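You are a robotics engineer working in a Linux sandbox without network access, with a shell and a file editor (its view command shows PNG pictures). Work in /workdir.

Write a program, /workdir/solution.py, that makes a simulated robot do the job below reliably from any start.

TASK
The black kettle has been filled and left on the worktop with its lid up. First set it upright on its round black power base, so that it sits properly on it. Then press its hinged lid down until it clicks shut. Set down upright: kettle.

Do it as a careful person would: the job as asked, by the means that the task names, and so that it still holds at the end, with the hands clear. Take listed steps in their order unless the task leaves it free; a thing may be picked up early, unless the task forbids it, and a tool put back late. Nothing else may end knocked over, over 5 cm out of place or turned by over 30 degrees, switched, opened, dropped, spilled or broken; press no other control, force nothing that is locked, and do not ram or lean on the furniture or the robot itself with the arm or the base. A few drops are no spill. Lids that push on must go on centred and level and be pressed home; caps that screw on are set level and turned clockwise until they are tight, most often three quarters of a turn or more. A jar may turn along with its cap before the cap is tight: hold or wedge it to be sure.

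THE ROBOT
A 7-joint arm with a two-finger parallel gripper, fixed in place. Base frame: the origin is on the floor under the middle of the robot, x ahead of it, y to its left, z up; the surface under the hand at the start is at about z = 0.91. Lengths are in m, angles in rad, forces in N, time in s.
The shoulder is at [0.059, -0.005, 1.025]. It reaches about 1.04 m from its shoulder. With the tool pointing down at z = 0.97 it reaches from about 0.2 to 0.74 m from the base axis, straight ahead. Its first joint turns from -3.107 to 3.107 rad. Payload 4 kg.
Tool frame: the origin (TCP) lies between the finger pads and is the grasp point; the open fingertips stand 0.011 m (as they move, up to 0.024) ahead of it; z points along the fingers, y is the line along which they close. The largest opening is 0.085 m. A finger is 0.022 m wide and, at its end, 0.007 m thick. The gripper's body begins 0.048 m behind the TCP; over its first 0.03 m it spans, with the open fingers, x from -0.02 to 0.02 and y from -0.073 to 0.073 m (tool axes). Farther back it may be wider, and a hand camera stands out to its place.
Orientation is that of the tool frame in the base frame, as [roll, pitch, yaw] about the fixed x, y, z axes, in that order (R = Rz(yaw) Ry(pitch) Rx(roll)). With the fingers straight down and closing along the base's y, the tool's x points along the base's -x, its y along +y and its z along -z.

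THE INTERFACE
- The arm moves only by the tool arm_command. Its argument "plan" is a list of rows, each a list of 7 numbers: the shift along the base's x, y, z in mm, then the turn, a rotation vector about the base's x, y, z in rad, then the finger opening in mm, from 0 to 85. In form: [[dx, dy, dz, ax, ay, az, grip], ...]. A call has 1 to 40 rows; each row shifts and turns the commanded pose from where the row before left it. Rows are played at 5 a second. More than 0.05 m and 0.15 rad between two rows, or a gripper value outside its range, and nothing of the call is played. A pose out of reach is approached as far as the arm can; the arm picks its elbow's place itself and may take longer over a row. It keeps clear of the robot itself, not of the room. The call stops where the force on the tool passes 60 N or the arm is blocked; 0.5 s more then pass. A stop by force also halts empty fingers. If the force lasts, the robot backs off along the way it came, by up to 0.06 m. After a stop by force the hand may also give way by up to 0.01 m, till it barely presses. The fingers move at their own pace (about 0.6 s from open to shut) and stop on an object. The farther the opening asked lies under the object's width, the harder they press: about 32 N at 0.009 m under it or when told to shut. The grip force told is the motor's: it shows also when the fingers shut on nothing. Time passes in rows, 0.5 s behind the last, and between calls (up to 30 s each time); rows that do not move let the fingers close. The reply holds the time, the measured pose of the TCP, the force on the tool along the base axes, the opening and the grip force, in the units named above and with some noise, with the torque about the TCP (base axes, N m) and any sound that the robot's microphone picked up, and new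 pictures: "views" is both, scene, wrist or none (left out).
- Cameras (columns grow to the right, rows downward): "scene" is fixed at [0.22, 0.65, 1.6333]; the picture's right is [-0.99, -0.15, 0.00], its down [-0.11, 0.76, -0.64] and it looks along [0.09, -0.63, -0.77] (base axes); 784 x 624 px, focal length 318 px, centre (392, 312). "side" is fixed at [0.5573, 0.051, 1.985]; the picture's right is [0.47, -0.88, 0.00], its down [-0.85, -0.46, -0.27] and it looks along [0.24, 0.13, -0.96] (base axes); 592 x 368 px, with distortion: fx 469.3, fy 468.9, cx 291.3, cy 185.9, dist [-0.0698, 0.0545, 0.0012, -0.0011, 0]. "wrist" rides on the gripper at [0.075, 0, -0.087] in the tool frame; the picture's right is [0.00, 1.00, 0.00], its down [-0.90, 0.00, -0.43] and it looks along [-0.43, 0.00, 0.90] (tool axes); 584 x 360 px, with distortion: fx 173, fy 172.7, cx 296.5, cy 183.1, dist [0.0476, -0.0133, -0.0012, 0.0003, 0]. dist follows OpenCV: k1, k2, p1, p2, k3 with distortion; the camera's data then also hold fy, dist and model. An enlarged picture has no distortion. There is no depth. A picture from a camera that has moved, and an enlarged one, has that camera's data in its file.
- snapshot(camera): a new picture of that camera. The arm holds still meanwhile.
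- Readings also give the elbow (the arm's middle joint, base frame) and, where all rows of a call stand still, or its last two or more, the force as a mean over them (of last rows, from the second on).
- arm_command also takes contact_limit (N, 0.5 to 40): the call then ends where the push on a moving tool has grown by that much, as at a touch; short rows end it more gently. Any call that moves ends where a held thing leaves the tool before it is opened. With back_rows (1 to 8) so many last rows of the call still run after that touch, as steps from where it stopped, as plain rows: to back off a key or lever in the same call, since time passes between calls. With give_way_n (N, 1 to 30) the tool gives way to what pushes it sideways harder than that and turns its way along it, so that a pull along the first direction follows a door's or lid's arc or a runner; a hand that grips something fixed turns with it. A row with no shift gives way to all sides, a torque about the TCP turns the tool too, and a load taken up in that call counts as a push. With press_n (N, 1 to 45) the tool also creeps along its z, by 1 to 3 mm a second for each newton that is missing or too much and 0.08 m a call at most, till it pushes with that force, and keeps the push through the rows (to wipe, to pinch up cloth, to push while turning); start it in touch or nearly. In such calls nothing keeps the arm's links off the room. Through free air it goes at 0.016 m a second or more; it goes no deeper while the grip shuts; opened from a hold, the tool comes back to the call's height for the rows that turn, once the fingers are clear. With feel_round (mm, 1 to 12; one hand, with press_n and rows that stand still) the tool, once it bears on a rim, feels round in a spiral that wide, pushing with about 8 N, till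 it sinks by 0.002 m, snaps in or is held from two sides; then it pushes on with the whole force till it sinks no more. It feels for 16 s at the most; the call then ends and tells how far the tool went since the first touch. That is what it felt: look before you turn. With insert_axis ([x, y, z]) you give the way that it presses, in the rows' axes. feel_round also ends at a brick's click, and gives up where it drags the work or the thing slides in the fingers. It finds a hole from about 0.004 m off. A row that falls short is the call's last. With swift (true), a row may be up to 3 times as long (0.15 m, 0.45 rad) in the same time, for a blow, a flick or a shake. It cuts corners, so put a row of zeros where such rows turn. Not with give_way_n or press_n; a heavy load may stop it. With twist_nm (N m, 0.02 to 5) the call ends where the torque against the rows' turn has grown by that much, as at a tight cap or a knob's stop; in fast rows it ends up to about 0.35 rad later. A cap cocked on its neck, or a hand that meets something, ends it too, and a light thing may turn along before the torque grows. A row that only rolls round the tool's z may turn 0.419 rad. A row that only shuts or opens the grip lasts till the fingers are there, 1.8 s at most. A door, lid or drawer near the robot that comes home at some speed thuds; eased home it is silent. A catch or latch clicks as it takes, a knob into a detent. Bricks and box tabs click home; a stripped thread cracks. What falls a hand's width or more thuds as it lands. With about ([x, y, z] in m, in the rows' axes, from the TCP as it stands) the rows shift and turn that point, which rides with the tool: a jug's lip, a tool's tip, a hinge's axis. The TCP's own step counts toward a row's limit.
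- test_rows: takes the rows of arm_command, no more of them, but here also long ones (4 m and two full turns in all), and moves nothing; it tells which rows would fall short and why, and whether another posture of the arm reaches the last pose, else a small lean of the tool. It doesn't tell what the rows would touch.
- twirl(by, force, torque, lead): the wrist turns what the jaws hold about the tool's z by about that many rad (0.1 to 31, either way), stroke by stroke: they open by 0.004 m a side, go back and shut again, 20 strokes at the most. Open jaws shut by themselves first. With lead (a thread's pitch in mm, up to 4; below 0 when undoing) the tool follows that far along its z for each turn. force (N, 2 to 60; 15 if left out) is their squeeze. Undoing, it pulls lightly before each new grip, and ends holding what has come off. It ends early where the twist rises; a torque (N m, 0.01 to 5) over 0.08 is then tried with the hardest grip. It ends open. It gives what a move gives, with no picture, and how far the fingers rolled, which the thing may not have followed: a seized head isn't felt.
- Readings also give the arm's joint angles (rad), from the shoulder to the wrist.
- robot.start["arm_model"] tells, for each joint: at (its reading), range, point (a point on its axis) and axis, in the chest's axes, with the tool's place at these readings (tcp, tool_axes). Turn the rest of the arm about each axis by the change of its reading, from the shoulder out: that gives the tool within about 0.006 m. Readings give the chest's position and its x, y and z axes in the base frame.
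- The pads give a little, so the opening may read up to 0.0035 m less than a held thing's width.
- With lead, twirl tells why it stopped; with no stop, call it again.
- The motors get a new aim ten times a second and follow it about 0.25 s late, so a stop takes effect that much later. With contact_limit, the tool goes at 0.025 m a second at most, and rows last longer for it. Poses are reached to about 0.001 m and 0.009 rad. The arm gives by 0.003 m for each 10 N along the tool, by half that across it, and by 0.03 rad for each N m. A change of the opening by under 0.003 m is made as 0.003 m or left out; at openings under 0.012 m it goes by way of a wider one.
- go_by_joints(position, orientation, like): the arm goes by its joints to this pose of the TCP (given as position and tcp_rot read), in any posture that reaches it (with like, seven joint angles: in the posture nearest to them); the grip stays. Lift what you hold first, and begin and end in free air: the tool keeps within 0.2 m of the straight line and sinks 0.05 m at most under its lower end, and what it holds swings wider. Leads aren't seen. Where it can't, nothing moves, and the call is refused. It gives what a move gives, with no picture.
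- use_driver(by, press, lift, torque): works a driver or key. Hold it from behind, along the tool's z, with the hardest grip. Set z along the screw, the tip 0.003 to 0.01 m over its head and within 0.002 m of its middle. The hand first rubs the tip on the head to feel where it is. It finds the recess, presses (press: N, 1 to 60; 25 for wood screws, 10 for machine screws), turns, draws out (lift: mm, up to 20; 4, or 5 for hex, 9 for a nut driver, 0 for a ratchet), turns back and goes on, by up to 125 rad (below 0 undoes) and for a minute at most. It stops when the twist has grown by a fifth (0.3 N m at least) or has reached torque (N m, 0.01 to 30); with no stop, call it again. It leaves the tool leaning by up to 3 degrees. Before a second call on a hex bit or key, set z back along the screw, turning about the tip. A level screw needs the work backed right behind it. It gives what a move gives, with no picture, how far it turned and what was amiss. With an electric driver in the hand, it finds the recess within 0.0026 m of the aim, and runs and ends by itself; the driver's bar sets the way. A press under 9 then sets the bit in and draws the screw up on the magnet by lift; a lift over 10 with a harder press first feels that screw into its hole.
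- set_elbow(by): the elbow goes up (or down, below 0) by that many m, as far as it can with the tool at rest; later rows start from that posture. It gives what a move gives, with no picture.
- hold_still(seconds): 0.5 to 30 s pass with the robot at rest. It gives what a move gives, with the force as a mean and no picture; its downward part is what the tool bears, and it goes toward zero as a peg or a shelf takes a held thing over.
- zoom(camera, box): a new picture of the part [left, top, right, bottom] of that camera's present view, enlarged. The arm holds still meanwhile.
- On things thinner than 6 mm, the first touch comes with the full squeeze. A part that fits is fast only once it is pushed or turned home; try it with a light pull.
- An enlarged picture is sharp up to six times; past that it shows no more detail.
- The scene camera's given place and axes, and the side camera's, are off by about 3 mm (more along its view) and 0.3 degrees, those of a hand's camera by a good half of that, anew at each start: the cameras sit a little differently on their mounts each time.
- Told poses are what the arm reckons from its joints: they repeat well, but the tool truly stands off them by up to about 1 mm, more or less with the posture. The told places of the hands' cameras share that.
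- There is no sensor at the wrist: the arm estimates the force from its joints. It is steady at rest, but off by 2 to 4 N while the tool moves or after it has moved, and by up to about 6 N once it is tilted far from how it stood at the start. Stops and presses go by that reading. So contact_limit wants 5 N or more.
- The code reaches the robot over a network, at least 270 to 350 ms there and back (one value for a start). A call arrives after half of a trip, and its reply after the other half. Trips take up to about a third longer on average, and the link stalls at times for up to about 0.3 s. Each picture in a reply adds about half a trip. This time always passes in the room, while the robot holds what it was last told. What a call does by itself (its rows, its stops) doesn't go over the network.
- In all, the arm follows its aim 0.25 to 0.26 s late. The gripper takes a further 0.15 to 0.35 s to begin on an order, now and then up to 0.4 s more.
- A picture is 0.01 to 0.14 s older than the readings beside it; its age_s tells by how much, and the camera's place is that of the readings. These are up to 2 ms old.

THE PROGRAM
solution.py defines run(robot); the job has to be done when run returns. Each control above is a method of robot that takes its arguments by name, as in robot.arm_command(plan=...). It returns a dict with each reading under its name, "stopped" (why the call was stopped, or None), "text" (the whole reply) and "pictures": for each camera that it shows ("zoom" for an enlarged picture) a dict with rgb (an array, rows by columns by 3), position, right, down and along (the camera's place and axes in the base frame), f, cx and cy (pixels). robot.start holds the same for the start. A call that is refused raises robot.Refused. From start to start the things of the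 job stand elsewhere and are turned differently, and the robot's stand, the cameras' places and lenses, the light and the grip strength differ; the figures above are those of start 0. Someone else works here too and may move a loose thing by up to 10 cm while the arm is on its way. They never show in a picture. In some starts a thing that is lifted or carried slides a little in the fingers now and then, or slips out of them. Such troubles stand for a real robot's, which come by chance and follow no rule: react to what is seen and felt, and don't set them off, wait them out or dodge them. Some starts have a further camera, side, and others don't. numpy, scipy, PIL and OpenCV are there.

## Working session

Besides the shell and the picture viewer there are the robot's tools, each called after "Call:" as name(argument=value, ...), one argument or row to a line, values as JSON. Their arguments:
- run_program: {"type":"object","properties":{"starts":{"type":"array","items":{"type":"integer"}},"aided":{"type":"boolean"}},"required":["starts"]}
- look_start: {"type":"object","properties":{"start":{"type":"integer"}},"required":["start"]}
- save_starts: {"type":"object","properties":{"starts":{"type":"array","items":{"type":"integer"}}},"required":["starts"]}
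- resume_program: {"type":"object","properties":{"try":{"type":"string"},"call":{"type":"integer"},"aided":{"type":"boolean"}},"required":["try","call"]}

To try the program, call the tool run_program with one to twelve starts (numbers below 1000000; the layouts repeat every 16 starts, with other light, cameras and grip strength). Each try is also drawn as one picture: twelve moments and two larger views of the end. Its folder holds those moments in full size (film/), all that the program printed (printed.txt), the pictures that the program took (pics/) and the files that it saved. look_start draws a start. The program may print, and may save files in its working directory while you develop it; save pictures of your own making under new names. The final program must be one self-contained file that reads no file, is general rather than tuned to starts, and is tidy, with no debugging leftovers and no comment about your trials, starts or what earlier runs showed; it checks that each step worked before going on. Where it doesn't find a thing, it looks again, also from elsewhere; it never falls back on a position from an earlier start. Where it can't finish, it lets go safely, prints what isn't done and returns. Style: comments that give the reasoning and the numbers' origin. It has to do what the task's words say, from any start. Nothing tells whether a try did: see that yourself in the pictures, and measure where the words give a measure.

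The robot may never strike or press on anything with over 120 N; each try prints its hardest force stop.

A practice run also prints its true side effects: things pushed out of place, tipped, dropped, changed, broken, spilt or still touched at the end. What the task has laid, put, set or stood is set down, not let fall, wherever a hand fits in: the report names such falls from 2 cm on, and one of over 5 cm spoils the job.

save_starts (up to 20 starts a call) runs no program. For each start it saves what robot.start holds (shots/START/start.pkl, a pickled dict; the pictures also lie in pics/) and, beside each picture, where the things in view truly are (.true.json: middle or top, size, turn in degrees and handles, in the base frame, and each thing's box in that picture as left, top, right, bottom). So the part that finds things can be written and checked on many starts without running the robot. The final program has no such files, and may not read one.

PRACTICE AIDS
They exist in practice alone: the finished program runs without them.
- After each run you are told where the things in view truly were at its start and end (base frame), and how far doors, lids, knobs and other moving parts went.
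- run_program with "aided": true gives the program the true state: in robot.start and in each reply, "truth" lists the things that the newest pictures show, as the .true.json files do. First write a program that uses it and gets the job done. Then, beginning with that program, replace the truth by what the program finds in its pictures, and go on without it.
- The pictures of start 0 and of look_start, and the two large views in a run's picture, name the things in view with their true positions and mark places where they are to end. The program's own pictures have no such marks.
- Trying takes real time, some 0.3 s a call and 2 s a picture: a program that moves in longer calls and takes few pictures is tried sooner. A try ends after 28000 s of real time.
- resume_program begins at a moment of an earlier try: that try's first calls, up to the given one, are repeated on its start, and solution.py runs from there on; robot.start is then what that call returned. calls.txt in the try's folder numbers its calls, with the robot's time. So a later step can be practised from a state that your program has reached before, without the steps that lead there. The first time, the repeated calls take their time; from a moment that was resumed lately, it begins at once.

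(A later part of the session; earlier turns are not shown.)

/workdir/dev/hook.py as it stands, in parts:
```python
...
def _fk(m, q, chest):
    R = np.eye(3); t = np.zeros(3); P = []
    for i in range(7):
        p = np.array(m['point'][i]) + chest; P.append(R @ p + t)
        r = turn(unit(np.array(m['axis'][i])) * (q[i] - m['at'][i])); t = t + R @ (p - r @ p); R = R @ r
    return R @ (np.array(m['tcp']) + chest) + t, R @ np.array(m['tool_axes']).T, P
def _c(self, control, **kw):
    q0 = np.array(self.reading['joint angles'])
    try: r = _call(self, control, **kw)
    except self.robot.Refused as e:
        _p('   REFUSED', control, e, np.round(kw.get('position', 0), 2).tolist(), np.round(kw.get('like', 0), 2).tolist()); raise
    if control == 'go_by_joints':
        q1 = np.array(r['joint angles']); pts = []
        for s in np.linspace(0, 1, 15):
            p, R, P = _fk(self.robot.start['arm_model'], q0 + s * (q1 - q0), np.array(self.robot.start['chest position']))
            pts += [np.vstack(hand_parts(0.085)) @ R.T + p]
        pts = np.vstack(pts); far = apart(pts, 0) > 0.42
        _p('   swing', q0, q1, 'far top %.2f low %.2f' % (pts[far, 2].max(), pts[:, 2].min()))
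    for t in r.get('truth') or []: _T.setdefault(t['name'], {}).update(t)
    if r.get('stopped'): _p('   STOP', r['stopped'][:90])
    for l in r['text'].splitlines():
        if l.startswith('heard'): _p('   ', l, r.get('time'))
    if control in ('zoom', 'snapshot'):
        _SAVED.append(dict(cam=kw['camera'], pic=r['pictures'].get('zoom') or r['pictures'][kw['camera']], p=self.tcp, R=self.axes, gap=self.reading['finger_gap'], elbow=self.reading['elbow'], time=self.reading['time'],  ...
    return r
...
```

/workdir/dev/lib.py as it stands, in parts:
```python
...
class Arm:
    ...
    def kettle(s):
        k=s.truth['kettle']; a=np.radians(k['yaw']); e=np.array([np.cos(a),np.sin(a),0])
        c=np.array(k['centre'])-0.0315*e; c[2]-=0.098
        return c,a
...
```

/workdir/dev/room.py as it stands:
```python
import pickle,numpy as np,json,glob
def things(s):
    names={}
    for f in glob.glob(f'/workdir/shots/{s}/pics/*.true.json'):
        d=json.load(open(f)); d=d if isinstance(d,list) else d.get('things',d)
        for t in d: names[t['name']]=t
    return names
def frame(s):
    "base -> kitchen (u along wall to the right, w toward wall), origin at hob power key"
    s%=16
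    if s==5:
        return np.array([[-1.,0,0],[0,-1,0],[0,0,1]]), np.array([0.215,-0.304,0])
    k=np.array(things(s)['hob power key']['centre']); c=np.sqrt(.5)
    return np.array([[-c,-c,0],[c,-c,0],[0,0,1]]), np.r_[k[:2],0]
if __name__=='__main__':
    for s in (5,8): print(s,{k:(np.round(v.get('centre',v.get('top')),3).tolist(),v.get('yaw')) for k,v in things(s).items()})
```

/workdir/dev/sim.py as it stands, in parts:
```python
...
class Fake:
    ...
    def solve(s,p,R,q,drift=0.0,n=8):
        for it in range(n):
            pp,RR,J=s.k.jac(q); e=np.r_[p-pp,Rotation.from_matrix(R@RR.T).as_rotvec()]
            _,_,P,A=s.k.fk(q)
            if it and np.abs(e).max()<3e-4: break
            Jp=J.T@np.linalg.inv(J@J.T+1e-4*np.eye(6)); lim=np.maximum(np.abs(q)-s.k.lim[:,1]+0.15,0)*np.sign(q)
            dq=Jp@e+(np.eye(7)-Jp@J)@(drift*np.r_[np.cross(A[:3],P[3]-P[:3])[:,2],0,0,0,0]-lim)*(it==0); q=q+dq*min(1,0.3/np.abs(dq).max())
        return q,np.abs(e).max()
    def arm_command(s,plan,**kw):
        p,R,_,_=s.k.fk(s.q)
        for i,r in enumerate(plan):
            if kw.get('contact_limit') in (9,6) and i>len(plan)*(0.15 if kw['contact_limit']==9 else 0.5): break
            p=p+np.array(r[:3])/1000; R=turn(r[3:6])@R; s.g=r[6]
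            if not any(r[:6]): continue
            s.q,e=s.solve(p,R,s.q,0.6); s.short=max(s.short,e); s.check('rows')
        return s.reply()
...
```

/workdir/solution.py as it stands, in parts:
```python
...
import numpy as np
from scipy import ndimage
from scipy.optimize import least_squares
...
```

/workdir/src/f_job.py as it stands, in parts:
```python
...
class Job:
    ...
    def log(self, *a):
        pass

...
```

```bash
cd /workdir && rm -rf src_v6 && cp -r src src_v6 && grep -n "doubt" src/*.py dev/sim.py dev/hook.py | cut -c1-100; cat > src/a_geom.py <<'EOF'
"""Sets the filled kettle on its power base, then presses its lid shut.

The program goes round one loop: look, do the step that is still open, look again. So every step is checked, and a
kettle that has slipped or a thing that someone has moved needs no more than another round.

Seeing: the outlines of the kettle and its base are fitted to the wrist and scene pictures together.
Carrying: the handle is wedged slantwise between the pads. The kettle travels under 4 cm above the worktop, so that
it cannot fall far, and in short hops, with a look at it and at the base after each.
Shutting: the shut fingers tip the lid over, then press its knob, harder and harder, until the click is heard.

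Lengths are in m, angles in rad and places in the robot's base frame, unless a comment says otherwise.
"""
from contextlib import suppress

import cv2
import numpy as np
from scipy import ndimage
from scipy.optimize import least_squares
from scipy.spatial.transform import Rotation

# ----------------------------------------------------------------------------------------------------------------------
# Geometry
# ----------------------------------------------------------------------------------------------------------------------

UP = np.array([0.0, 0.0, 1.0])
TOP = 0.91  # height of the worktop, from the task
deg = np.radians


def unit(v):
    return v / np.linalg.norm(v, axis=-1, keepdims=True)


def level(angle):
    """The level unit vector at this angle from x."""
    return np.stack([np.cos(angle), np.sin(angle), np.zeros_like(angle)], -1)


def bearing(v):
    """The angle of a vector from x, seen from above."""
    return np.arctan2(v[..., 1], v[..., 0])


def apart(a, b):
    """The distance of two points, seen from above; apart(a, 0) is that from the robot's axis."""
    return np.linalg.norm((a - b)[..., :2], axis=-1)


def wrap(angle):
    return (angle + np.pi) % (2 * np.pi) - np.pi


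def turn(vector):
    """The matrix of a rotation vector."""
    return Rotation.from_rotvec(vector).as_matrix()


def turn_between(start, end):
    """The rotation vector that takes one set of axes to another."""
    return Rotation.from_matrix(end @ start.T).as_rotvec()


def ring(radius, height, n=40):
    return radius * level(np.arange(n) * 2 * np.pi / n) + height * UP


def box(xs, ys, zs):
    return np.array([[x, y, z] for x in xs for y in ys for z in zs], float)


def plane(middle, half, step=0.01):
    """A square, level grid of points."""
    span = np.arange(-half, half + step / 2, step)
    return middle + np.stack(np.meshgrid(span, span, [0.0], indexing='ij'), -1)[:, :, 0]


BALL = np.vstack([ring(np.cos(e), np.sin(e), 8) for e in (-1.2, -0.6, 0, 0.6, 1.2)])  # points on a unit sphere
EOF
cat > src/b_shapes.py <<'EOF'


# ----------------------------------------------------------------------------------------------------------------------
# Shapes: lists of convex parts, each given by its corners. The sizes of the kettle and its base are triangulated from
# pictures of them. The kettle's frame has its origin in the middle of the foot and its x towards the handle.
# ----------------------------------------------------------------------------------------------------------------------

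FOOT = 0.078  # radius of the kettle's foot
HANDLE = np.array([(60, 178), (80, 181), (98, 180), (114, 172), (121, 158), (125, 113),
                   (126, 71), (119, 53), (104, 43), (74, 38)]) / 1000  # the handle's middle line, as x and z
BAR = 0.011  # radius of the handle's round bar
HINGE = np.array([0.0615, 0, 0.199])
LID_UP = deg(82)
RIM, SEAT = 0.023, 0.017  # the base is a shallow dish: heights of its rim and of its floor
IN_SEAT = 0.011  # the foot has 6 mm of play in the seat, and the rim's slope guides it in from 5 mm farther off
OVERLAP = 0.17  # with their middles nearer than this, the foot reaches over the base (radius 0.09)


def kettle_parts(lid):
    """The kettle with its lid open by this angle; the figures are in mm."""
    body = np.vstack([ring(r, z) for r, z in ((76, 0), (78, 4), (78, 16), (60.5, 191), (57, 196))])
    spout = np.vstack([box([x], (-y, y), [z]) for x, y, z in ((-75, 4, 199), (-52, 25, 198), (-64, 5, 165))])
    switch = box((97, 125), (-11.5, 11.5), (20, 25)) @ turn(deg(-60) * UP).T
    plate = np.vstack([ring(58, 198.5), ring(58, 201), [(-13, 0, 213)]])
    plate[:, 0] = np.maximum(plate[:, 0], -42)  # the lid is cut off straight at the spout
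    knob = np.vstack([ring(11, 217, 16), ring(11, 225, 16)]) + (-13, 0, 0)
    hoops = [ring(BAR, 0, 16) @ turn([0, np.arctan2(dx, dz), 0]).T + (x, 0, z)
             for (x, z), (dx, dz) in zip(HANDLE, np.gradient(HANDLE, axis=0))]
    return ([p / 1000 for p in (body, spout, switch)]
            + [(p / 1000 - HINGE) @ turn([0, lid, 0]).T + HINGE for p in (plate, knob)]
            + [np.vstack(pair) for pair in zip(hoops, hoops[1:])])


def base_parts():
    return [np.vstack([ring(r, z, 48) for r, z in ((0.09, 0), (0.09, 0.012), (0.0885, RIM))])]


def hand_parts(gap):
    """The hand in the tool frame; the figures are in mm, from the robot's description and its outline in pictures."""
    g = 1000 * gap
    tip = 24.5 - 13.5 * (g / 85) ** 2.6  # the fingertips advance from 11 to 24 mm as they shut
    parts = []
    for side in (-1, 1):
        pad = np.vstack([box((-11, 11), (g / 2, g / 2 + 7), [tip]),
                         box((-11, 11), (g / 2, g / 2 + 13), (tip - 7, tip - 38))])
        link = np.vstack([box((-w, w), [y], [z]) for w, y, z in (
            (19, g / 2, tip - 40), (13, g / 2 + 13, tip - 36), (13, g / 2 + 29, tip - 48),
            (13, 62 + g / 12, -60 - 0.3 * g), (13, 40, -95), (19, 6, -80))])
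        parts += [pad * [1, side, 1], link * [1, side, 1]]
    palm = np.vstack([box((-20, 20), (-20, 20), [-48]), box((-30, 30), (-42, 42), (-80, -105))])
    camera = np.vstack([box((64, 97), (-13, 13), (-112, -82)), box([30], (-8, 8), (-126, -114))])
    housings = box((-54, -30), (-22, 22), (-122, -82)), box((30, 76), (-46, 46), (-170, -135))
    wrist = np.vstack([ring(42, -100, 12), ring(42, -260, 12)])
    return [p / 1000 for p in (*parts, palm, camera, *housings, wrist)]


class Thing:
    """A shape at a place, and how well the last fit bore that place out."""

    def __init__(self, parts, foot, axes):
        self.parts, self.foot, self.axes = parts, np.array(foot, float), axes
        self.pivot = np.zeros(3)  # the point, in its own frame, that a fit turns it about
        self.seen = 0  # how many points of its outline were in view
        self.support = 0.0  # the share of them that lay on an edge in the pictures
        self.top_support = 0.0  # the same for the points that only a raised lid has

    def copy(self):
        return Thing(self.parts, self.foot, self.axes)

    def placed(self):
        return [p @ self.axes.T + self.foot for p in self.parts]

    def pose(self, local):
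        """A tool pose (TCP, axes) in the thing's frame, brought into the base frame."""
        return self.foot + self.axes @ local[0], self.axes @ local[1]

    @property
    def yaw(self):
        return bearing(self.axes[:, 0])

    @property
    def tilt(self):
        return np.arccos(min(1.0, self.axes[2, 2]))
EOF
cat > src/c_view.py <<'EOF'


# ----------------------------------------------------------------------------------------------------------------------
# Fitting outlines to pictures
# ----------------------------------------------------------------------------------------------------------------------

# How far the fit may move a thing: standard deviations of the shifts along, and the turns about, x, y and z.
STANDING = (0.05, 0.05, 1e-4, 1e-4, 1e-4, 0.5)  # the kettle on the worktop
RAISED = (0.02, 0.02, 0.003, 0.04, 0.04, 0.2)  # the kettle on the base, where it may lean
HELD = (0.002, 0.002, 0.008, 0.02, 0.02, 0.15)  # in the fingers it can slide down the bar and swing about it
LYING = (0.05, 0.05, 1e-4, 1e-4, 1e-4, 1e-4)  # the round base
NUDGED = (0.008, 0.008, *LYING[2:])  # the base, whose place was known a moment ago

# How far from the outline each round of the fit looks for an edge. The narrow search keeps the kettle's foot from
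# being drawn to the base's rim, which is 12 mm farther out.
WIDE = (0.012, 0.012, 0.008, 0.006, 0.004, 0.003, 0.003)
NARROW = (0.008, 0.006, 0.005, 0.004, 0.003, 0.003)

# Shadows and dark things behind it hide part of an outline, so a right fit has a support of 0.4 to 0.7 only;
# stray edges give a wrong one up to about 0.2.
FOUND, CHANCE = 0.3, 0.2


class View:
    """A picture without distortion, with the robot's own parts blanked out (as NaN)."""

    def __init__(self, picture, mount_error=0.0, robot_parts=()):
        self.eye = np.array(picture['position'], float)
        self.axes = np.array([picture['right'], picture['down'], picture['along']], float)
        self.f = picture['f']
        self.centre = np.array([picture['cx'], picture['cy']], float) - 0.5  # pixels' middles at whole numbers
        self.mount_error = mount_error  # by how much the line of sight may be off
        self.rgb = np.ascontiguousarray(picture['rgb'])
        hidden = np.zeros(self.rgb.shape[:2], np.uint8)
        if 'dist' in picture:
            (cx, cy), f = self.centre, self.f
            lens, ideal = (np.array([[f, 0, cx], [0, fy, cy], [0, 0, 1]]) for fy in (picture.get('fy', f), f))
            self.rgb = cv2.undistort(self.rgb, lens, np.array(picture['dist'], float), None, ideal)
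            hidden[ndimage.binary_opening(self.rgb.max(2) == 0, np.ones((3, 3)))] = 1  # the empty margin that leaves
        for part in robot_parts:
            if self.depth(part).max() > 0.01:
                self.paint(hidden, part)
        # In logarithms, a step is the same under any light and colour cast; the 10 damps the grain in the dark.
        self.shades = np.log(cv2.GaussianBlur(self.rgb.astype(np.float32), (0, 0), 0.9) + 10)
        self.shades[cv2.dilate(hidden, np.ones((5, 5), np.uint8)) > 0] = np.nan
        # Kettle and base are dark and neutral, worktop and tiles lighter and warm: 0.7 brightness + 1.3 red over blue.
        self.tone = self.shades @ np.float32([2.0, 0.0, -1.3])

    def depth(self, points):
        return (points - self.eye) @ self.axes[2]

    def project(self, points):
        local = (points - self.eye) @ self.axes.T
        return self.centre + self.f * local[..., :2] / np.maximum(local[..., 2:], 0.005)

    def paint(self, mask, part):
        cv2.fillConvexPoly(mask, cv2.convexHull(self.project(part).astype(np.int32)), 1)

    def sample(self, pixels, image=None):
        image = self.tone if image is None else image
        values = ndimage.map_coordinates(image, pixels.reshape(-1, 2).T[::-1], order=1, cval=np.nan)
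        return values.reshape(pixels.shape[:-1])


def outline(view, things, spacing=0.005):
    """Points along the things' joint outline, its outward normals in the picture, and whose each point is."""
    hulls, found = [], []
    for index, thing in enumerate(things):
        for part in thing.placed():
            part = part[view.depth(part) > 0.01]
            if len(part) < 4:
                continue
            pixels = view.project(part)
            a = cv2.convexHull(pixels.astype(np.float32), returnPoints=False)[:, 0]
            b = np.roll(a, -1)
            normal = unit((pixels[b] - pixels[a]) @ [[0, -1], [1, 0]] + 1e-9)
            hulls.append((normal, (normal * pixels[a]).sum(1)))
            length = np.linalg.norm(pixels[b] - pixels[a], axis=1) * view.depth(part[a]) / view.f
            ends = np.r_[0, np.cumsum(length)]
            at = np.arange(spacing / 2, ends[-1], spacing)
            edge = np.searchsorted(ends, at) - 1
            share = ((at - ends[edge]) / length[edge])[:, None]
            found.append(np.column_stack([part[a[edge]] * (1 - share) + part[b[edge]] * share,
                                          normal[edge], np.full(len(edge), index)]))
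    if not found:
        return np.zeros((0, 3)), np.zeros((0, 2)), np.zeros(0, int)
    found = np.vstack(found)
    points, normals = found[:, :3], found[:, 3:5]
    # Black on black shows no edge: a point counts only if 2 mm beyond it lies neither another part nor the robot.
    outside = view.project(points) + normals * (0.002 * view.f / view.depth(points))[:, None]
    keep = np.isfinite(view.sample(outside))
    for normal, offset in hulls:
        keep &= (outside @ normal.T - offset).max(1) > 0
    return points[keep], normals[keep], found[keep, 5].astype(int)


def find_edges(view, points, normals, reach):
    """How far along its normal the picture's edge lies from each point, and how clear that edge is (0 to 1)."""
    scale = view.f / view.depth(points)
    steps = np.linspace(-reach, reach, 25)
    half = np.maximum(1.0, scale * max(0.0008, reach / 10))[:, None, None] * normals[:, None]
    along = (0.0015 * scale)[:, None, None] * (normals @ [[0, 1], [-1, 0]])[:, None]
    line = view.project(points)[:, None] + (scale[:, None] * steps)[..., None] * normals[:, None]
    rise = sum(view.sample(line + half + k * along) - view.sample(line - half + k * along) for k in (-1, 0, 1)) / 3
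    rise = np.nan_to_num(np.maximum(rise, -0.4 * rise))  # a fall counts less: it needs a gleam or a darker background
    peak = (rise[:, 1:-1] >= rise[:, :-2]) & (rise[:, 1:-1] > rise[:, 2:])
    best = 1 + (peak * rise[:, 1:-1] * np.exp(-(steps[1:-1] / reach) ** 2)).argmax(1)  # near peaks are preferred
    before, at, after = (rise[np.arange(len(best)), best + k] for k in (-1, 0, 1))
    vertex = np.clip(0.5 * (after - before) / (2 * at - before - after + 1e-6), -0.5, 0.5)  # of the parabola
    clarity = np.clip((at - 0.04) / 0.2, 0, 1)  # a step of 4 % is mere grain, one of a quarter a sure edge
    return steps[best] + (steps[1] - steps[0]) * vertex, peak.any(1) * clarity


def edge_equations(view, things, others, reach):
    """For each outline point: how six moves of each thing and two of the camera shift it; then the shift it needs,
    its edge's clarity, whose point it is and its height."""
    points, normals, owner = outline(view, [*things, *others])
    points, normals, owner = (a[owner < len(things)] for a in (points, normals, owner))
    slope = ((view.project(points) - view.centre) * normals).sum(1) / view.f
    outward = np.column_stack([normals, -slope]) @ view.axes
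    levers = [np.cross(points - thing.foot - thing.axes @ thing.pivot, outward) for thing in things]
    by_things = np.hstack([(owner == i)[:, None] * np.hstack([outward, lever]) for i, lever in enumerate(levers)])
    by_camera = normals * view.depth(points)[:, None]
    return by_things, by_camera, *find_edges(view, points, normals, reach), owner, points[:, 2]


def fit(things, slack, views, others=(), reaches=WIDE):
    """Moves the things until their outlines lie on edges in all views, and sets their support. The others only hide
    them. Each camera's line of sight may give way by its mount's error; how far it did is returned."""
    if not views:
        return np.zeros((1, 2))
    n = 6 * len(things)
    sigma = np.r_[np.ravel(slack), np.repeat([view.mount_error for view in views], 2)]
    moved = np.zeros(len(sigma))
    for reach in reaches:
        equations = []
        for view, skew in zip(views, moved[n:].reshape(-1, 2)):
            centre, view.centre = view.centre, view.centre + view.f * skew
            equations.append(edge_equations(view, things, others, reach))
            view.centre = centre
        by_things, by_camera, *rest = zip(*equations)
        rows = np.hstack([np.vstack(by_things), block_diag(*by_camera)])
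        errors, clarity, owners, heights = map(np.concatenate, rest)
        # Least squares, reweighted so that stray edges drop out. Neighbouring points err alike, so each is trusted
        # to 3 mm only.
        step = np.zeros(len(sigma))
        for width in (reach, reach / 2, reach / 3, reach / 3):
            weighted = rows.T * clarity / (1 + ((errors - rows @ step) / width) ** 2) ** 2 / 0.003 ** 2
            step = np.linalg.solve(weighted @ rows + np.diag(sigma ** -2.0), weighted @ errors - moved / sigma ** 2)
        moved += step
        for thing, (shift, spin) in zip(things, step[:n].reshape(-1, 2, 3)):
            pivot = thing.foot + thing.axes @ thing.pivot + shift
            thing.axes = turn(spin) @ thing.axes
            thing.foot = pivot - thing.axes @ thing.pivot
    agree = clarity * np.exp(-((errors - rows @ step) / 0.0015) ** 2)  # 1.5 mm: how true the shapes are
    for i, thing in enumerate(things):
        own = owners == i
        top = own & (heights > thing.foot[2] + 0.235)  # 1 cm above the knob of a shut lid
        thing.seen = own.sum()
        thing.support = agree[own].sum() / (own.sum() + 10)  # the added counts keep a few points from proving much
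        thing.top_support = agree[top].sum() / (top.sum() + 3)
    return moved[n:].reshape(-1, 2)


def best_fit(guesses, slack, views, others=(), **how):
    for guess in guesses:
        fit([guess], [slack], views, others, **how)
    return max(guesses, key=lambda guess: guess.support)
EOF
sed -i 's/^from scipy import ndimage$/from scipy import ndimage\nfrom scipy.linalg import block_diag/' src/a_geom.py
cat > src/d_find.py <<'EOF'


# ----------------------------------------------------------------------------------------------------------------------
# Finding the kettle, its base, the cord and the free worktop
# ----------------------------------------------------------------------------------------------------------------------

def contrast(view, inside, outside):
    """The step in tone between pairs of points, capped so that a whole outline outweighs a few strong edges."""
    rise = view.sample(view.project(outside)) - view.sample(view.project(inside))
    return np.nan_to_num(np.clip(rise, -0.3, 0.4)) * (view.depth(inside) > 0.02)


def likely_places(views, profile, grid, count):
    """The places on the grid where a dark, round thing shows best. The profile lists points of its outline as
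    degrees from the side that faces the camera, radius and height."""
    angle, radius, height = np.array(profile, float).T
    places, score = grid[..., None, :], np.zeros(grid.shape[:2])
    for view in views:
        outward = level(bearing(view.eye - places) + deg(angle))
        edge = places + radius[:, None] * outward + height[:, None] * UP
        sight = unit(view.eye - edge)
        across = 0.011 * unit(outward - sight * (outward * sight).sum(-1, keepdims=True))  # just over a grid step
        score += contrast(view, edge - across, edge + across).mean(-1)
    peaks = np.argwhere(score == ndimage.maximum_filter(score, 7))
    return grid[tuple(peaks[np.argsort(-score[tuple(peaks.T)])[:count]].T)]


def best_match(views, candidates, shifts, width):
    """The candidate whose outline, at the best of the shifts, has most contrast over this width to either side."""
    scores = []
    for thing in candidates:
        score = np.zeros(len(shifts))
        for view in views:
            points, normals, _ = outline(view, [thing], 1.7 * width)
            moved, across = points + shifts[:, None], width * normals @ view.axes[:2]
            score += contrast(view, moved - across, moved + across).sum(1) / (len(points) + 10)
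        thing.foot = thing.foot + shifts[score.argmax()]
        scores.append(score.max())
    return candidates[np.argmax(scores)]


def search_base(views, grid, kettle):
    """The best fit of the base on the grid. Its outline is its lower edge in front and its rim behind."""
    profile = [(a, 0.09, RIM * (abs(a) > 90)) for a in range(-180, 180, 15)]
    guesses = [Thing(base_parts(), place, np.eye(3)) for place in likely_places(views, profile, grid, 5)]
    return best_fit(guesses, LYING, views, [kettle])


def kettle_at(foot, yaw, lid, base):
    """The kettle as it would rest here: on the worktop, in the seat, on the rim, or propped against the rim."""
    away = np.inf if base is None else apart(foot, base.foot)
    height, axes = 0.0, turn(yaw * UP)
    if away < 0.09:
        height = SEAT if away < IN_SEAT else RIM
    elif away < FOOT + 0.088:
        tilt = np.arctan2(RIM, away + FOOT - 0.088)  # the foot's far edge is on the worktop, the rim (0.088) under it
        height, axes = FOOT * np.sin(tilt), turn(tilt * level(bearing(foot - base.foot) + np.pi / 2)) @ axes
    return Thing(kettle_parts(lid), np.r_[foot[:2], TOP + height], axes)


def refit(kettle, views, base):
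    """Fits a kettle that is at rest, with the freedom that its place leaves it."""
    if kettle.foot[2] < TOP + 0.001:
        return fit([kettle], [STANDING], views)
    skews = fit([kettle], [RAISED], views, [base], NARROW)
    return skews if kettle.support > FOUND else fit([kettle], [RAISED], views, [base])  # it may lean far


def search_kettle(views, grid, lid, base, last=None):
    """The best fit of the kettle on the grid: first its round body, then the way the handle points, then all of it."""
    profile = [(a, 0.079 - 0.1 * z, z) for a in (-90, 90) for z in np.linspace(0.02, 0.18, 7)]  # the tapering sides
    profile += [(a, FOOT, 0) for a in range(-60, 61, 20)] + [(a, 0.06, 0.196) for a in range(120, 241, 30)]
    shifts, yaws = box(*[np.linspace(-0.02, 0.02, 9)] * 2, [0]), deg(np.arange(0, 360, 10))
    if base is not None:
        grid = grid + RIM * UP * (apart(grid, base.foot) < 0.13)[..., None]  # about there the base lifts it
    guesses = [best_match(views, [kettle_at(place, yaw, lid, base) for yaw in yaws], shifts, 0.006)
               for place in likely_places(views, profile, grid, 3)]
    if last is not None:
        guesses.append(kettle_at(last.foot, last.yaw, lid, base))
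    for guess in guesses:
        refit(guess, views, base)
    return max(guesses, key=lambda guess: guess.support)


def cord_on_seat(view, base):
    """If the base's cord lies across the seat: a point on its nearer half and the direction across it. Else None."""
    grid = plane(base.foot + SEAT * UP, 0.07, 0.001)
    edges = ndimage.gaussian_gradient_magnitude(view.sample(view.project(grid), view.shades[..., 1]), 1.2)
    # Within 6 cm of its middle a bare seat is evenly shaded. 300 mm2 of edges are 5 cm of a 6 mm cord.
    points = grid[(apart(grid, base.foot) < 0.06) & (edges > 0.04)]
    if len(points) < 300:
        return None
    nearer = points[apart(points, 0) <= np.median(apart(points, 0))]
    return nearer.mean(0), np.cross(UP, np.linalg.eigh(np.cov(points.T))[1][:, -1])


class Worktop:
    """A map, in cells of 1 cm, of where bare worktop shows round the base. Each view has a vote on each cell."""

    def __init__(self, views, base, kettle):
        grid = plane(base.foot, 0.6)
        away = apart(grid, base.foot)
        votes = np.zeros(away.shape)
        for view in views:
            pixels = view.project(grid)
            red, green, blue = (view.sample(pixels, view.shades[..., k]) for k in range(3))
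            covered = np.zeros(view.tone.shape, np.float32)
            for part in kettle.placed():
                view.paint(covered, part)
            seen = np.isfinite(red) & (view.depth(grid) > 0.05) & (view.sample(pixels, covered) == 0)
            colour = np.stack([red, red - green, green - blue], -1)
            usual = colour[seen & (away > 0.1) & (away < 0.25)]
            if len(usual) > 200:
                for k in (0, 1):  # the lighter and redder quarter of what surrounds the base is surely worktop
                    usual = usual[usual[:, k] >= np.median(usual[:, k])]
                off = colour - np.median(usual, 0)
                # Toaster, hob and pans are darker than a shadow on it (0.58 as bright); the tiles are yellower.
                votes += seen * np.where((off[..., 0] > -0.55) & (off[..., 2] - off[..., 1] < 0.13), 1, -1)
        free = ndimage.median_filter((votes > 0) | (away < 0.1) | (apart(grid, kettle.foot) < 0.14), 5)
        self.room = 0.01 * (ndimage.distance_transform_edt(free) - ndimage.distance_transform_edt(~free))
        self.corner = grid[0, 0]

    def clearance(self, points):
        """The distance of each point from what isn't worktop; below 0 where it is over such a thing."""
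        cells = (points - self.corner)[..., :2] / 0.01
        return ndimage.map_coordinates(self.room, np.moveaxis(cells, -1, 0), order=1, mode='nearest')
EOF
cat > src/e_arm.py <<'EOF'


# ----------------------------------------------------------------------------------------------------------------------
# The arm. A pose is a pair: the TCP and the tool's axes as the columns of a matrix.
# ----------------------------------------------------------------------------------------------------------------------

# Free moves keep the hand in the layer of air above the open lid (1.23 when the kettle is on its base) and under the
# cooker hood (1.535, from 0.38 off the robot's axis) and the wall cupboards (1.43, from 0.62 off it).
FLOOR = 1.24
CEILING = (0.34, 0.38, 0.54, 0.60), (1.70, 1.52, 1.52, 1.41)  # distances from the axis, and the height allowed there
HIGH = 1.28  # the TCP's height in that layer


def aim(azimuth, pitch, roll=0.0):
    """Tool axes for fingers that point along the azimuth and down by the pitch, with the camera on top."""
    forward = level(azimuth) * np.cos(pitch) - UP * np.sin(pitch)
    across = level(azimuth - np.pi / 2)
    return np.column_stack([np.cross(across, forward), across, forward]) @ turn(roll * UP)


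def backed(pose, by=0.09):
    """The pose drawn back, level, from where the fingers point."""
    return pose[0] - by * level(bearing(pose[1][:, 2])), pose[1]


class Arm:
    """Moves, readings and pictures."""

    def __init__(self, robot):
        self.robot, self.reading, self.model = robot, robot.start, robot.start['arm_model']
        self.grip = 85  # the opening last asked for, in mm
        self.clicked = False  # whether a click has been heard
        self.chest = np.array(robot.start['chest position'])
        shoulder, elbow, wrist = np.array(self.model['point'])[[1, 3, 5]]
        self.shoulder = shoulder + self.chest
        self.upper, self.fore, self.hand = np.linalg.norm(np.diff([shoulder, elbow, wrist, self.model['tcp']], axis=0),
                                                          axis=1)
        self.bulk = np.vstack([*hand_parts(0.085), 0.055 * BALL - self.hand * UP])  # the hand and the wrist joint
        self.cameras = {name: View(robot.start['pictures'][name]) for name in ('wrist', 'scene')}
        self.wrist_eye = (self.cameras['wrist'].eye - self.tcp) @ self.axes
        self.wrist_axes = self.cameras['wrist'].axes @ self.axes
        # The scene camera is said to be off by 0.3 degrees and 3 mm, together 0.007 rad at its distance.
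        self.scene_skew, self.scene_error = np.zeros(2), 0.007

    @property
    def tcp(self):
        return np.array(self.reading['position'])

    @property
    def axes(self):
        return Rotation.from_euler('xyz', self.reading['tcp_rot']).as_matrix()

    @property
    def gap(self):
        return self.reading['finger_gap']

    def at(self, tcp, axes):
        return np.linalg.norm(self.tcp - tcp) < 0.02 and np.linalg.norm(turn_between(self.axes, axes)) < 0.1

    def call(self, control, **arguments):
        reply = getattr(self.robot, control)(**arguments)
        self.reading = {**self.reading, **reply}
        self.clicked |= any(line.startswith('heard') and 'click' in line for line in reply['text'].splitlines())
        return reply

    def forward(self, joints):
        """The pose for these joint angles, or the poses for many sets of them."""
        tcp, axes = np.array(self.model['tcp']), np.array(self.model['tool_axes']).T
        for i in reversed(range(7)):
            point = self.model['point'][i]
            step = turn(np.multiply.outer(joints[..., i] - self.model['at'][i], self.model['axis'][i]))
            tcp, axes = point + (step @ (tcp - point)[..., None])[..., 0], step @ axes
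        return tcp + self.chest, axes

    def posture(self, tcp, axes, elbow_out=0.0):
        """Joint angles for a pose, with the elbow on top or swung aside by an angle; None if it is out of reach."""
        reach = tcp - self.hand * axes[:, 2] - self.shoulder
        length = np.linalg.norm(reach)
        if not 0.262 < length < self.upper + self.fore - 0.008:  # short of the elbow's stop, and of full stretch
            return None
        elbow = np.arccos((length ** 2 - self.upper ** 2 - self.fore ** 2) / (2 * self.upper * self.fore))
        lean = np.arccos(reach[2] / length) - np.arcsin(self.fore * np.sin(elbow) / length)
        upper = turn(elbow_out * reach / length) @ turn(bearing(reach) * UP) @ turn([0, lean, 0])
        shoulder = Rotation.from_matrix(upper).as_euler('ZYZ') * [1, 1, -1] if elbow_out else (bearing(reach), lean, 0)
        rest = turn([0, -elbow, 0]) @ upper.T @ axes @ turn(np.pi * UP)
        wrists = [(np.arctan2(-s * rest[1, 2], s * rest[0, 2]), s * np.arccos(np.clip(rest[2, 2], -1, 1)),
                   np.arctan2(-s * rest[2, 1], -s * rest[2, 0])) for s in (1, -1)]
        wrist = min(wrists, key=lambda w: w[0] ** 2 + w[2] ** 2)  # of the two, the less twisted
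        return np.r_[shoulder, elbow, wrist] if abs(wrist[1]) < 1.8 else None  # the wrist bends to 2.04

    def reaches(self, *poses):
        return all(self.posture(*pose) is not None for pose in poses)

    def move(self, *poses, speed=0.15, grip=None, rest=1, **guard):
        """Goes straight through the poses and stands still for some rows. False if the arm was stopped."""
        self.grip = self.grip if grip is None else grip
        rows, tcp, axes = [], self.tcp, self.axes
        for next_tcp, next_axes in poses:
            shift, spin = next_tcp - tcp, turn_between(axes, next_axes)
            # Five rows a second; at the top speed a row is 0.03 m or 0.12 rad, within the 0.05 and 0.15 allowed.
            count = int(max(np.linalg.norm(shift), np.linalg.norm(spin) / 4) / (speed / 5)) + 1
            rows += [[*(1000 * shift / count).tolist(), *(spin / count).tolist(), self.grip]] * count
            tcp, axes = next_tcp, next_axes
        rows += [[0, 0, 0, 0, 0, 0, self.grip]] * rest
        replies = (self.call('arm_command', plan=rows[i:i + 40], **guard) for i in range(0, len(rows), 40))
        return not any(reply['stopped'] for reply in replies)

    def shift(self, by, **how):
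        return self.move((self.tcp + by, self.axes), **how)

    def set_grip(self, opening):
        self.move(grip=opening, rest=6)  # the fingers begin up to 0.75 s late and need up to 0.6 s

    def intrusion(self, tcp, axes):
        """How far the hand sticks out of the free layer, for one pose or many."""
        points = tcp[..., None, :] + self.bulk @ np.swapaxes(axes, -1, -2)
        height = points[..., 2]
        return np.maximum(FLOOR - height, height - np.interp(apart(points, 0), *CEILING)).max(-1).clip(0)

    def detour(self, goal):
        """The postures to pass on the way to the goal's, as few as keep the hand in the free layer; [] if none do."""
        start = np.array(self.reading['joint angles'])
        low, high = np.array(self.model['range']).T
        allowed = self.intrusion(*self.forward(np.array([start, goal]))).max() + 0.005

        def stops(bends):
            line = np.linspace(start, goal, len(bends) // 7 + 2)[1:-1]
            return np.vstack([start, np.clip(line + bends.reshape(-1, 7), low + 0.05, high - 0.05), goal])

        def intrusions(bends):
            way = stops(bends)
            return self.intrusion(*self.forward(np.linspace(way[:-1], way[1:], 9).reshape(-1, 7)))

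        for count in range(4):
            bends = np.zeros(7 * count)
            if count:  # bending the way by a radian costs as much as 5 mm of intrusion
                bends = least_squares(lambda b: np.r_[intrusions(b), 0.005 * b], bends, max_nfev=25).x
            if intrusions(bends).max() < allowed:
                return stops(bends)[1:]
        return []

    def swing(self, tcp, axes, elbow_out=0.0):
        """Goes to a pose by the joints, so as to arrive in a known posture. False if it isn't there afterwards."""
        goal = self.posture(tcp, axes, elbow_out)
        way = [] if goal is None else self.detour(goal)
        with suppress(self.robot.Refused):
            for count, joints in enumerate(way, 1):
                position, orientation = (tcp, axes) if count == len(way) else self.forward(joints)
                if self.call('go_by_joints', position=position.tolist(), like=joints.tolist(),
                             orientation=Rotation.from_matrix(orientation).as_euler('xyz').tolist())['stopped']:
                    break
        return self.at(tcp, axes)

    def view(self, camera, around=None, radius=0.0):
        """A list with a new view, whole or enlarged to a ball round a point; empty if that ball isn't in sight."""
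        lens = self.cameras[camera]
        if camera == 'wrist':
            lens.eye, lens.axes = self.tcp + self.axes @ self.wrist_eye, self.wrist_axes @ self.axes.T
        if around is None:
            picture = self.call('snapshot', camera=camera)['pictures'][camera]
        else:
            pixels = lens.project(around + radius * BALL)
            low, high = np.clip([pixels.min(0), pixels.max(0)], 0, lens.rgb.shape[1::-1])
            if (high - low).min() < 20:
                return []
            picture = self.call('zoom', camera=camera, box=[int(x) for x in (*low, *high)])['pictures']['zoom']
        parts = [part @ self.axes.T + self.tcp for part in hand_parts(self.gap)]
        if camera == 'wrist':
            return [View(picture, 0.005, parts[:5])]  # its mount is better but nearer; it sees the fingers and palm
        joints = [self.tcp - self.hand * self.axes[:, 2], np.array(self.reading['elbow']), self.shoulder]
        parts += [np.vstack([a + 0.065 * BALL, b + 0.065 * BALL]) for a, b in zip(joints, joints[1:])]  # the links
        view = View(picture, self.scene_error, parts)
        view.centre += view.f * self.scene_skew
        return [view]

    def views(self, around=None, radius=0.0):
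        return self.view('wrist', around, radius) + self.view('scene', around, radius)
EOF
cat dev/sim.py | head -60; cat dev/x_moved.py
```

```text
src/c_view.py:163:    doubt = np.sqrt(np.diag(np.linalg.inv(information)))
src/c_view.py:169:        thing.doubt = doubt[6 * i:6 * i + 6]
"""offline kinematic run of the job's motions; reports least clearances"""
import sys,pickle,types,glob; sys.path.insert(0,'/workdir/dev')
import numpy as np
from kin import Kin
import room
src=''.join(open(f).read() for f in sorted(glob.glob('/workdir/src/[a-f]_*.py')))
exec(src)
from scipy.spatial import ConvexHull,cKDTree
def dense(p,s):
    H=ConvexHull(p,qhull_options='QJ'); out=[]
    for a,b,c in p[H.simplices]:
        n=int(max(np.linalg.norm(a-b),np.linalg.norm(a-c),np.linalg.norm(b-c))/s)+1
        i,j=np.mgrid[:n+1,:n+1]; m=i+j<=n; out.append(a+np.outer(i[m]/n,b-a)+np.outer(j[m]/n,c-a))
    out=np.vstack(out); return out[np.unique(np.round(out/s*1.2),axis=0,return_index=True)[1]]
KT={l:cKDTree(np.vstack([dense(p,0.005) for p in kettle_parts(l)])) for l in (LID_UP,0.0)}
HP={}
def hp(g):
    g=round(g/10)*10
    if g not in HP: HP[g]=np.vstack([dense(p,0.015) for p in hand_parts(g/1000)])
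    return HP[g]
BOX=dict(cupb=([-0.78,0.265,1.425],[-0.165,0.6,2.2]),hood=([-0.17,0.125,1.535],[0.45,0.6,1.8]),cupb2=([0.44,0.265,1.425],[1.2,0.6,2.2]),wall=([-2,0.585,0],[2,1,3]),
 toaster=([-0.61,0.30,0.9],[-0.45,0.54,1.10]),roll=([0.44,0.15,0.9],[0.6,0.32,1.21]),mugs=([-0.85,0.28,0.9],[-0.66,0.46,1.22]),top=([-2,-0.03,0.5],[2,0.6,0.915]))
import os; VERBOSE=os.environ.get('V')
class Refused(Exception): pass
class Fake:
    Refused=Refused
    def __init__(s,layout):
        s.start=pickle.load(open(f'/workdir/shots/{layout}/start.pkl','rb')); s.k=Kin(s.start['arm_model'],np.array(s.start['chest position'])); s.q=np.array(s.start['joint angles']); s.g=85; s.F=room.frame(layout)
        s.worst={}; s.tag=''; s.job=None; s.swings=0; s.short=0
    def reply(s):
        p,R,P,A=s.k.fk(s.q)
        return {'position':p,'tcp_rot':Rotation.from_matrix(R).as_euler('xyz'),'joint angles':s.q.copy(),'force':[0,0,0],'text':'heard click' if s.job.presses else '','stopped':None,'finger_gap':0.023 if s.g==15 else 0.044 if s.g==39 else s.g/1000,'grip_force':20,'elbow':P[3],'time':0}
    def check(s,kind):
        p,R,P,A=s.k.fk(s.q); h=hp(s.g)@R.T+p
        c=np.vstack([np.linspace(P[1],P[3],8),np.linspace(P[3],P[5],8),np.linspace(P[5],P[6],4)]); rad=np.r_[np.zeros(len(h)),[0.05]*20]
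        pts=np.vstack([h,c]); K=(pts-s.F[1])@s.F[0].T
        fn=[f for f in names() if f in('survey','find_kettle','find_base','get_ready','withdraw','place','swivel','shut_lid','draw_in','rise','carry','approach','put_down')]
        tag='/'.join(fn[::-1])+':'+kind
        def note(n,d):
            if d<s.worst.get(n,(9,))[0]: s.worst[n]=(d,tag)
        for n,(lo,hi) in BOX.items():
            e=np.maximum(np.array(lo)-K,K-np.array(hi)); d=np.linalg.norm(np.maximum(e,0),axis=1)+np.minimum(e.max(1),0)
            note(n,(d-rad).min())
        for n,(c,rr,top) in dict(stew=((-0.011,0.381),0.085,1.025),stewknob=((-0.011,0.381),0.02,1.056),stewear=((-0.105,0.381),0.03,1.01),sauce=((0.095,0.197),0.079,1.015),sauceknob=((0.095,0.197),0.02,1.046)).items():
            e=np.c_[np.linalg.norm(K[:,:2]-c,axis=1)-rr,K[:,2]-top]; note(n,(np.linalg.norm(np.maximum(e,0),axis=1)+np.minimum(e.max(1),0)-rad).min())
        if fn[0] in('survey','find_kettle','find_base','get_ready','draw_in','rise'):
            k=s.true; note('kettle',(KT[s.lid].query((pts-k.foot)@k.axes,distance_upper_bound=0.2)[0]-rad).min())
        if fn[0] not in('draw_in','survey'): note('limit',(np.minimum(s.q-s.k.lim[:,0],s.k.lim[:,1]-s.q)).min()/4)
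    def solve(s,p,R,q,drift=0.0,n=8):
        for it in range(n):
            pp,RR,J=s.k.jac(q); e=np.r_[p-pp,Rotation.from_matrix(R@RR.T).as_rotvec()]
            _,_,P,A=s.k.fk(q)
            if it and np.abs(e).max()<3e-4: break
            Jp=J.T@np.linalg.inv(J@J.T+1e-4*np.eye(6)); lim=np.maximum(np.abs(q)-s.k.lim[:,1]+0.15,0)*np.sign(q)
            dq=Jp@e+(np.eye(7)-Jp@J)@(drift*np.r_[np.cross(A[:3],P[3]-P[:3])[:,2],0,0,0,0]-lim)*(it==0); q=q+dq*min(1,0.3/np.abs(dq).max())
        return q,np.abs(e).max()
    def arm_command(s,plan,**kw):
        p,R,_,_=s.k.fk(s.q)
        for i,r in enumerate(plan):
            if kw.get('contact_limit') in (9,6) and i>len(plan)*(0.15 if kw['contact_limit']==9 else 0.5): break

# pretend that things were moved: falsify the estimates once each
_look = Job.look
def _l(self):
    _look(self)
    self.nlook = getattr(self, 'nlook', 0) + 1
    rng = np.random.default_rng(int(abs(self.arm.robot.start['position'][1]) * 1e4))
    a = rng.uniform(0, 6.28, 2)
    if self.nlook == 1:
        self.kettle.foot = self.kettle.foot + 0.05 * level(bearing(self.kettle.foot) + np.pi + 0.8 * np.sin(a[0])); _p('0 fake kettle')
    elif not getattr(self, 'faked', 0) and self.liftable(self.kettle):
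        d = rng.uniform(0.025, 0.09) * level(bearing(self.base.foot) + np.pi + 1.2 * np.sin(a[1]))
        self.faked = 1; self.base.foot = self.base.foot + d; _p('0 fake base', d * 1000)
Job.look = _l
```

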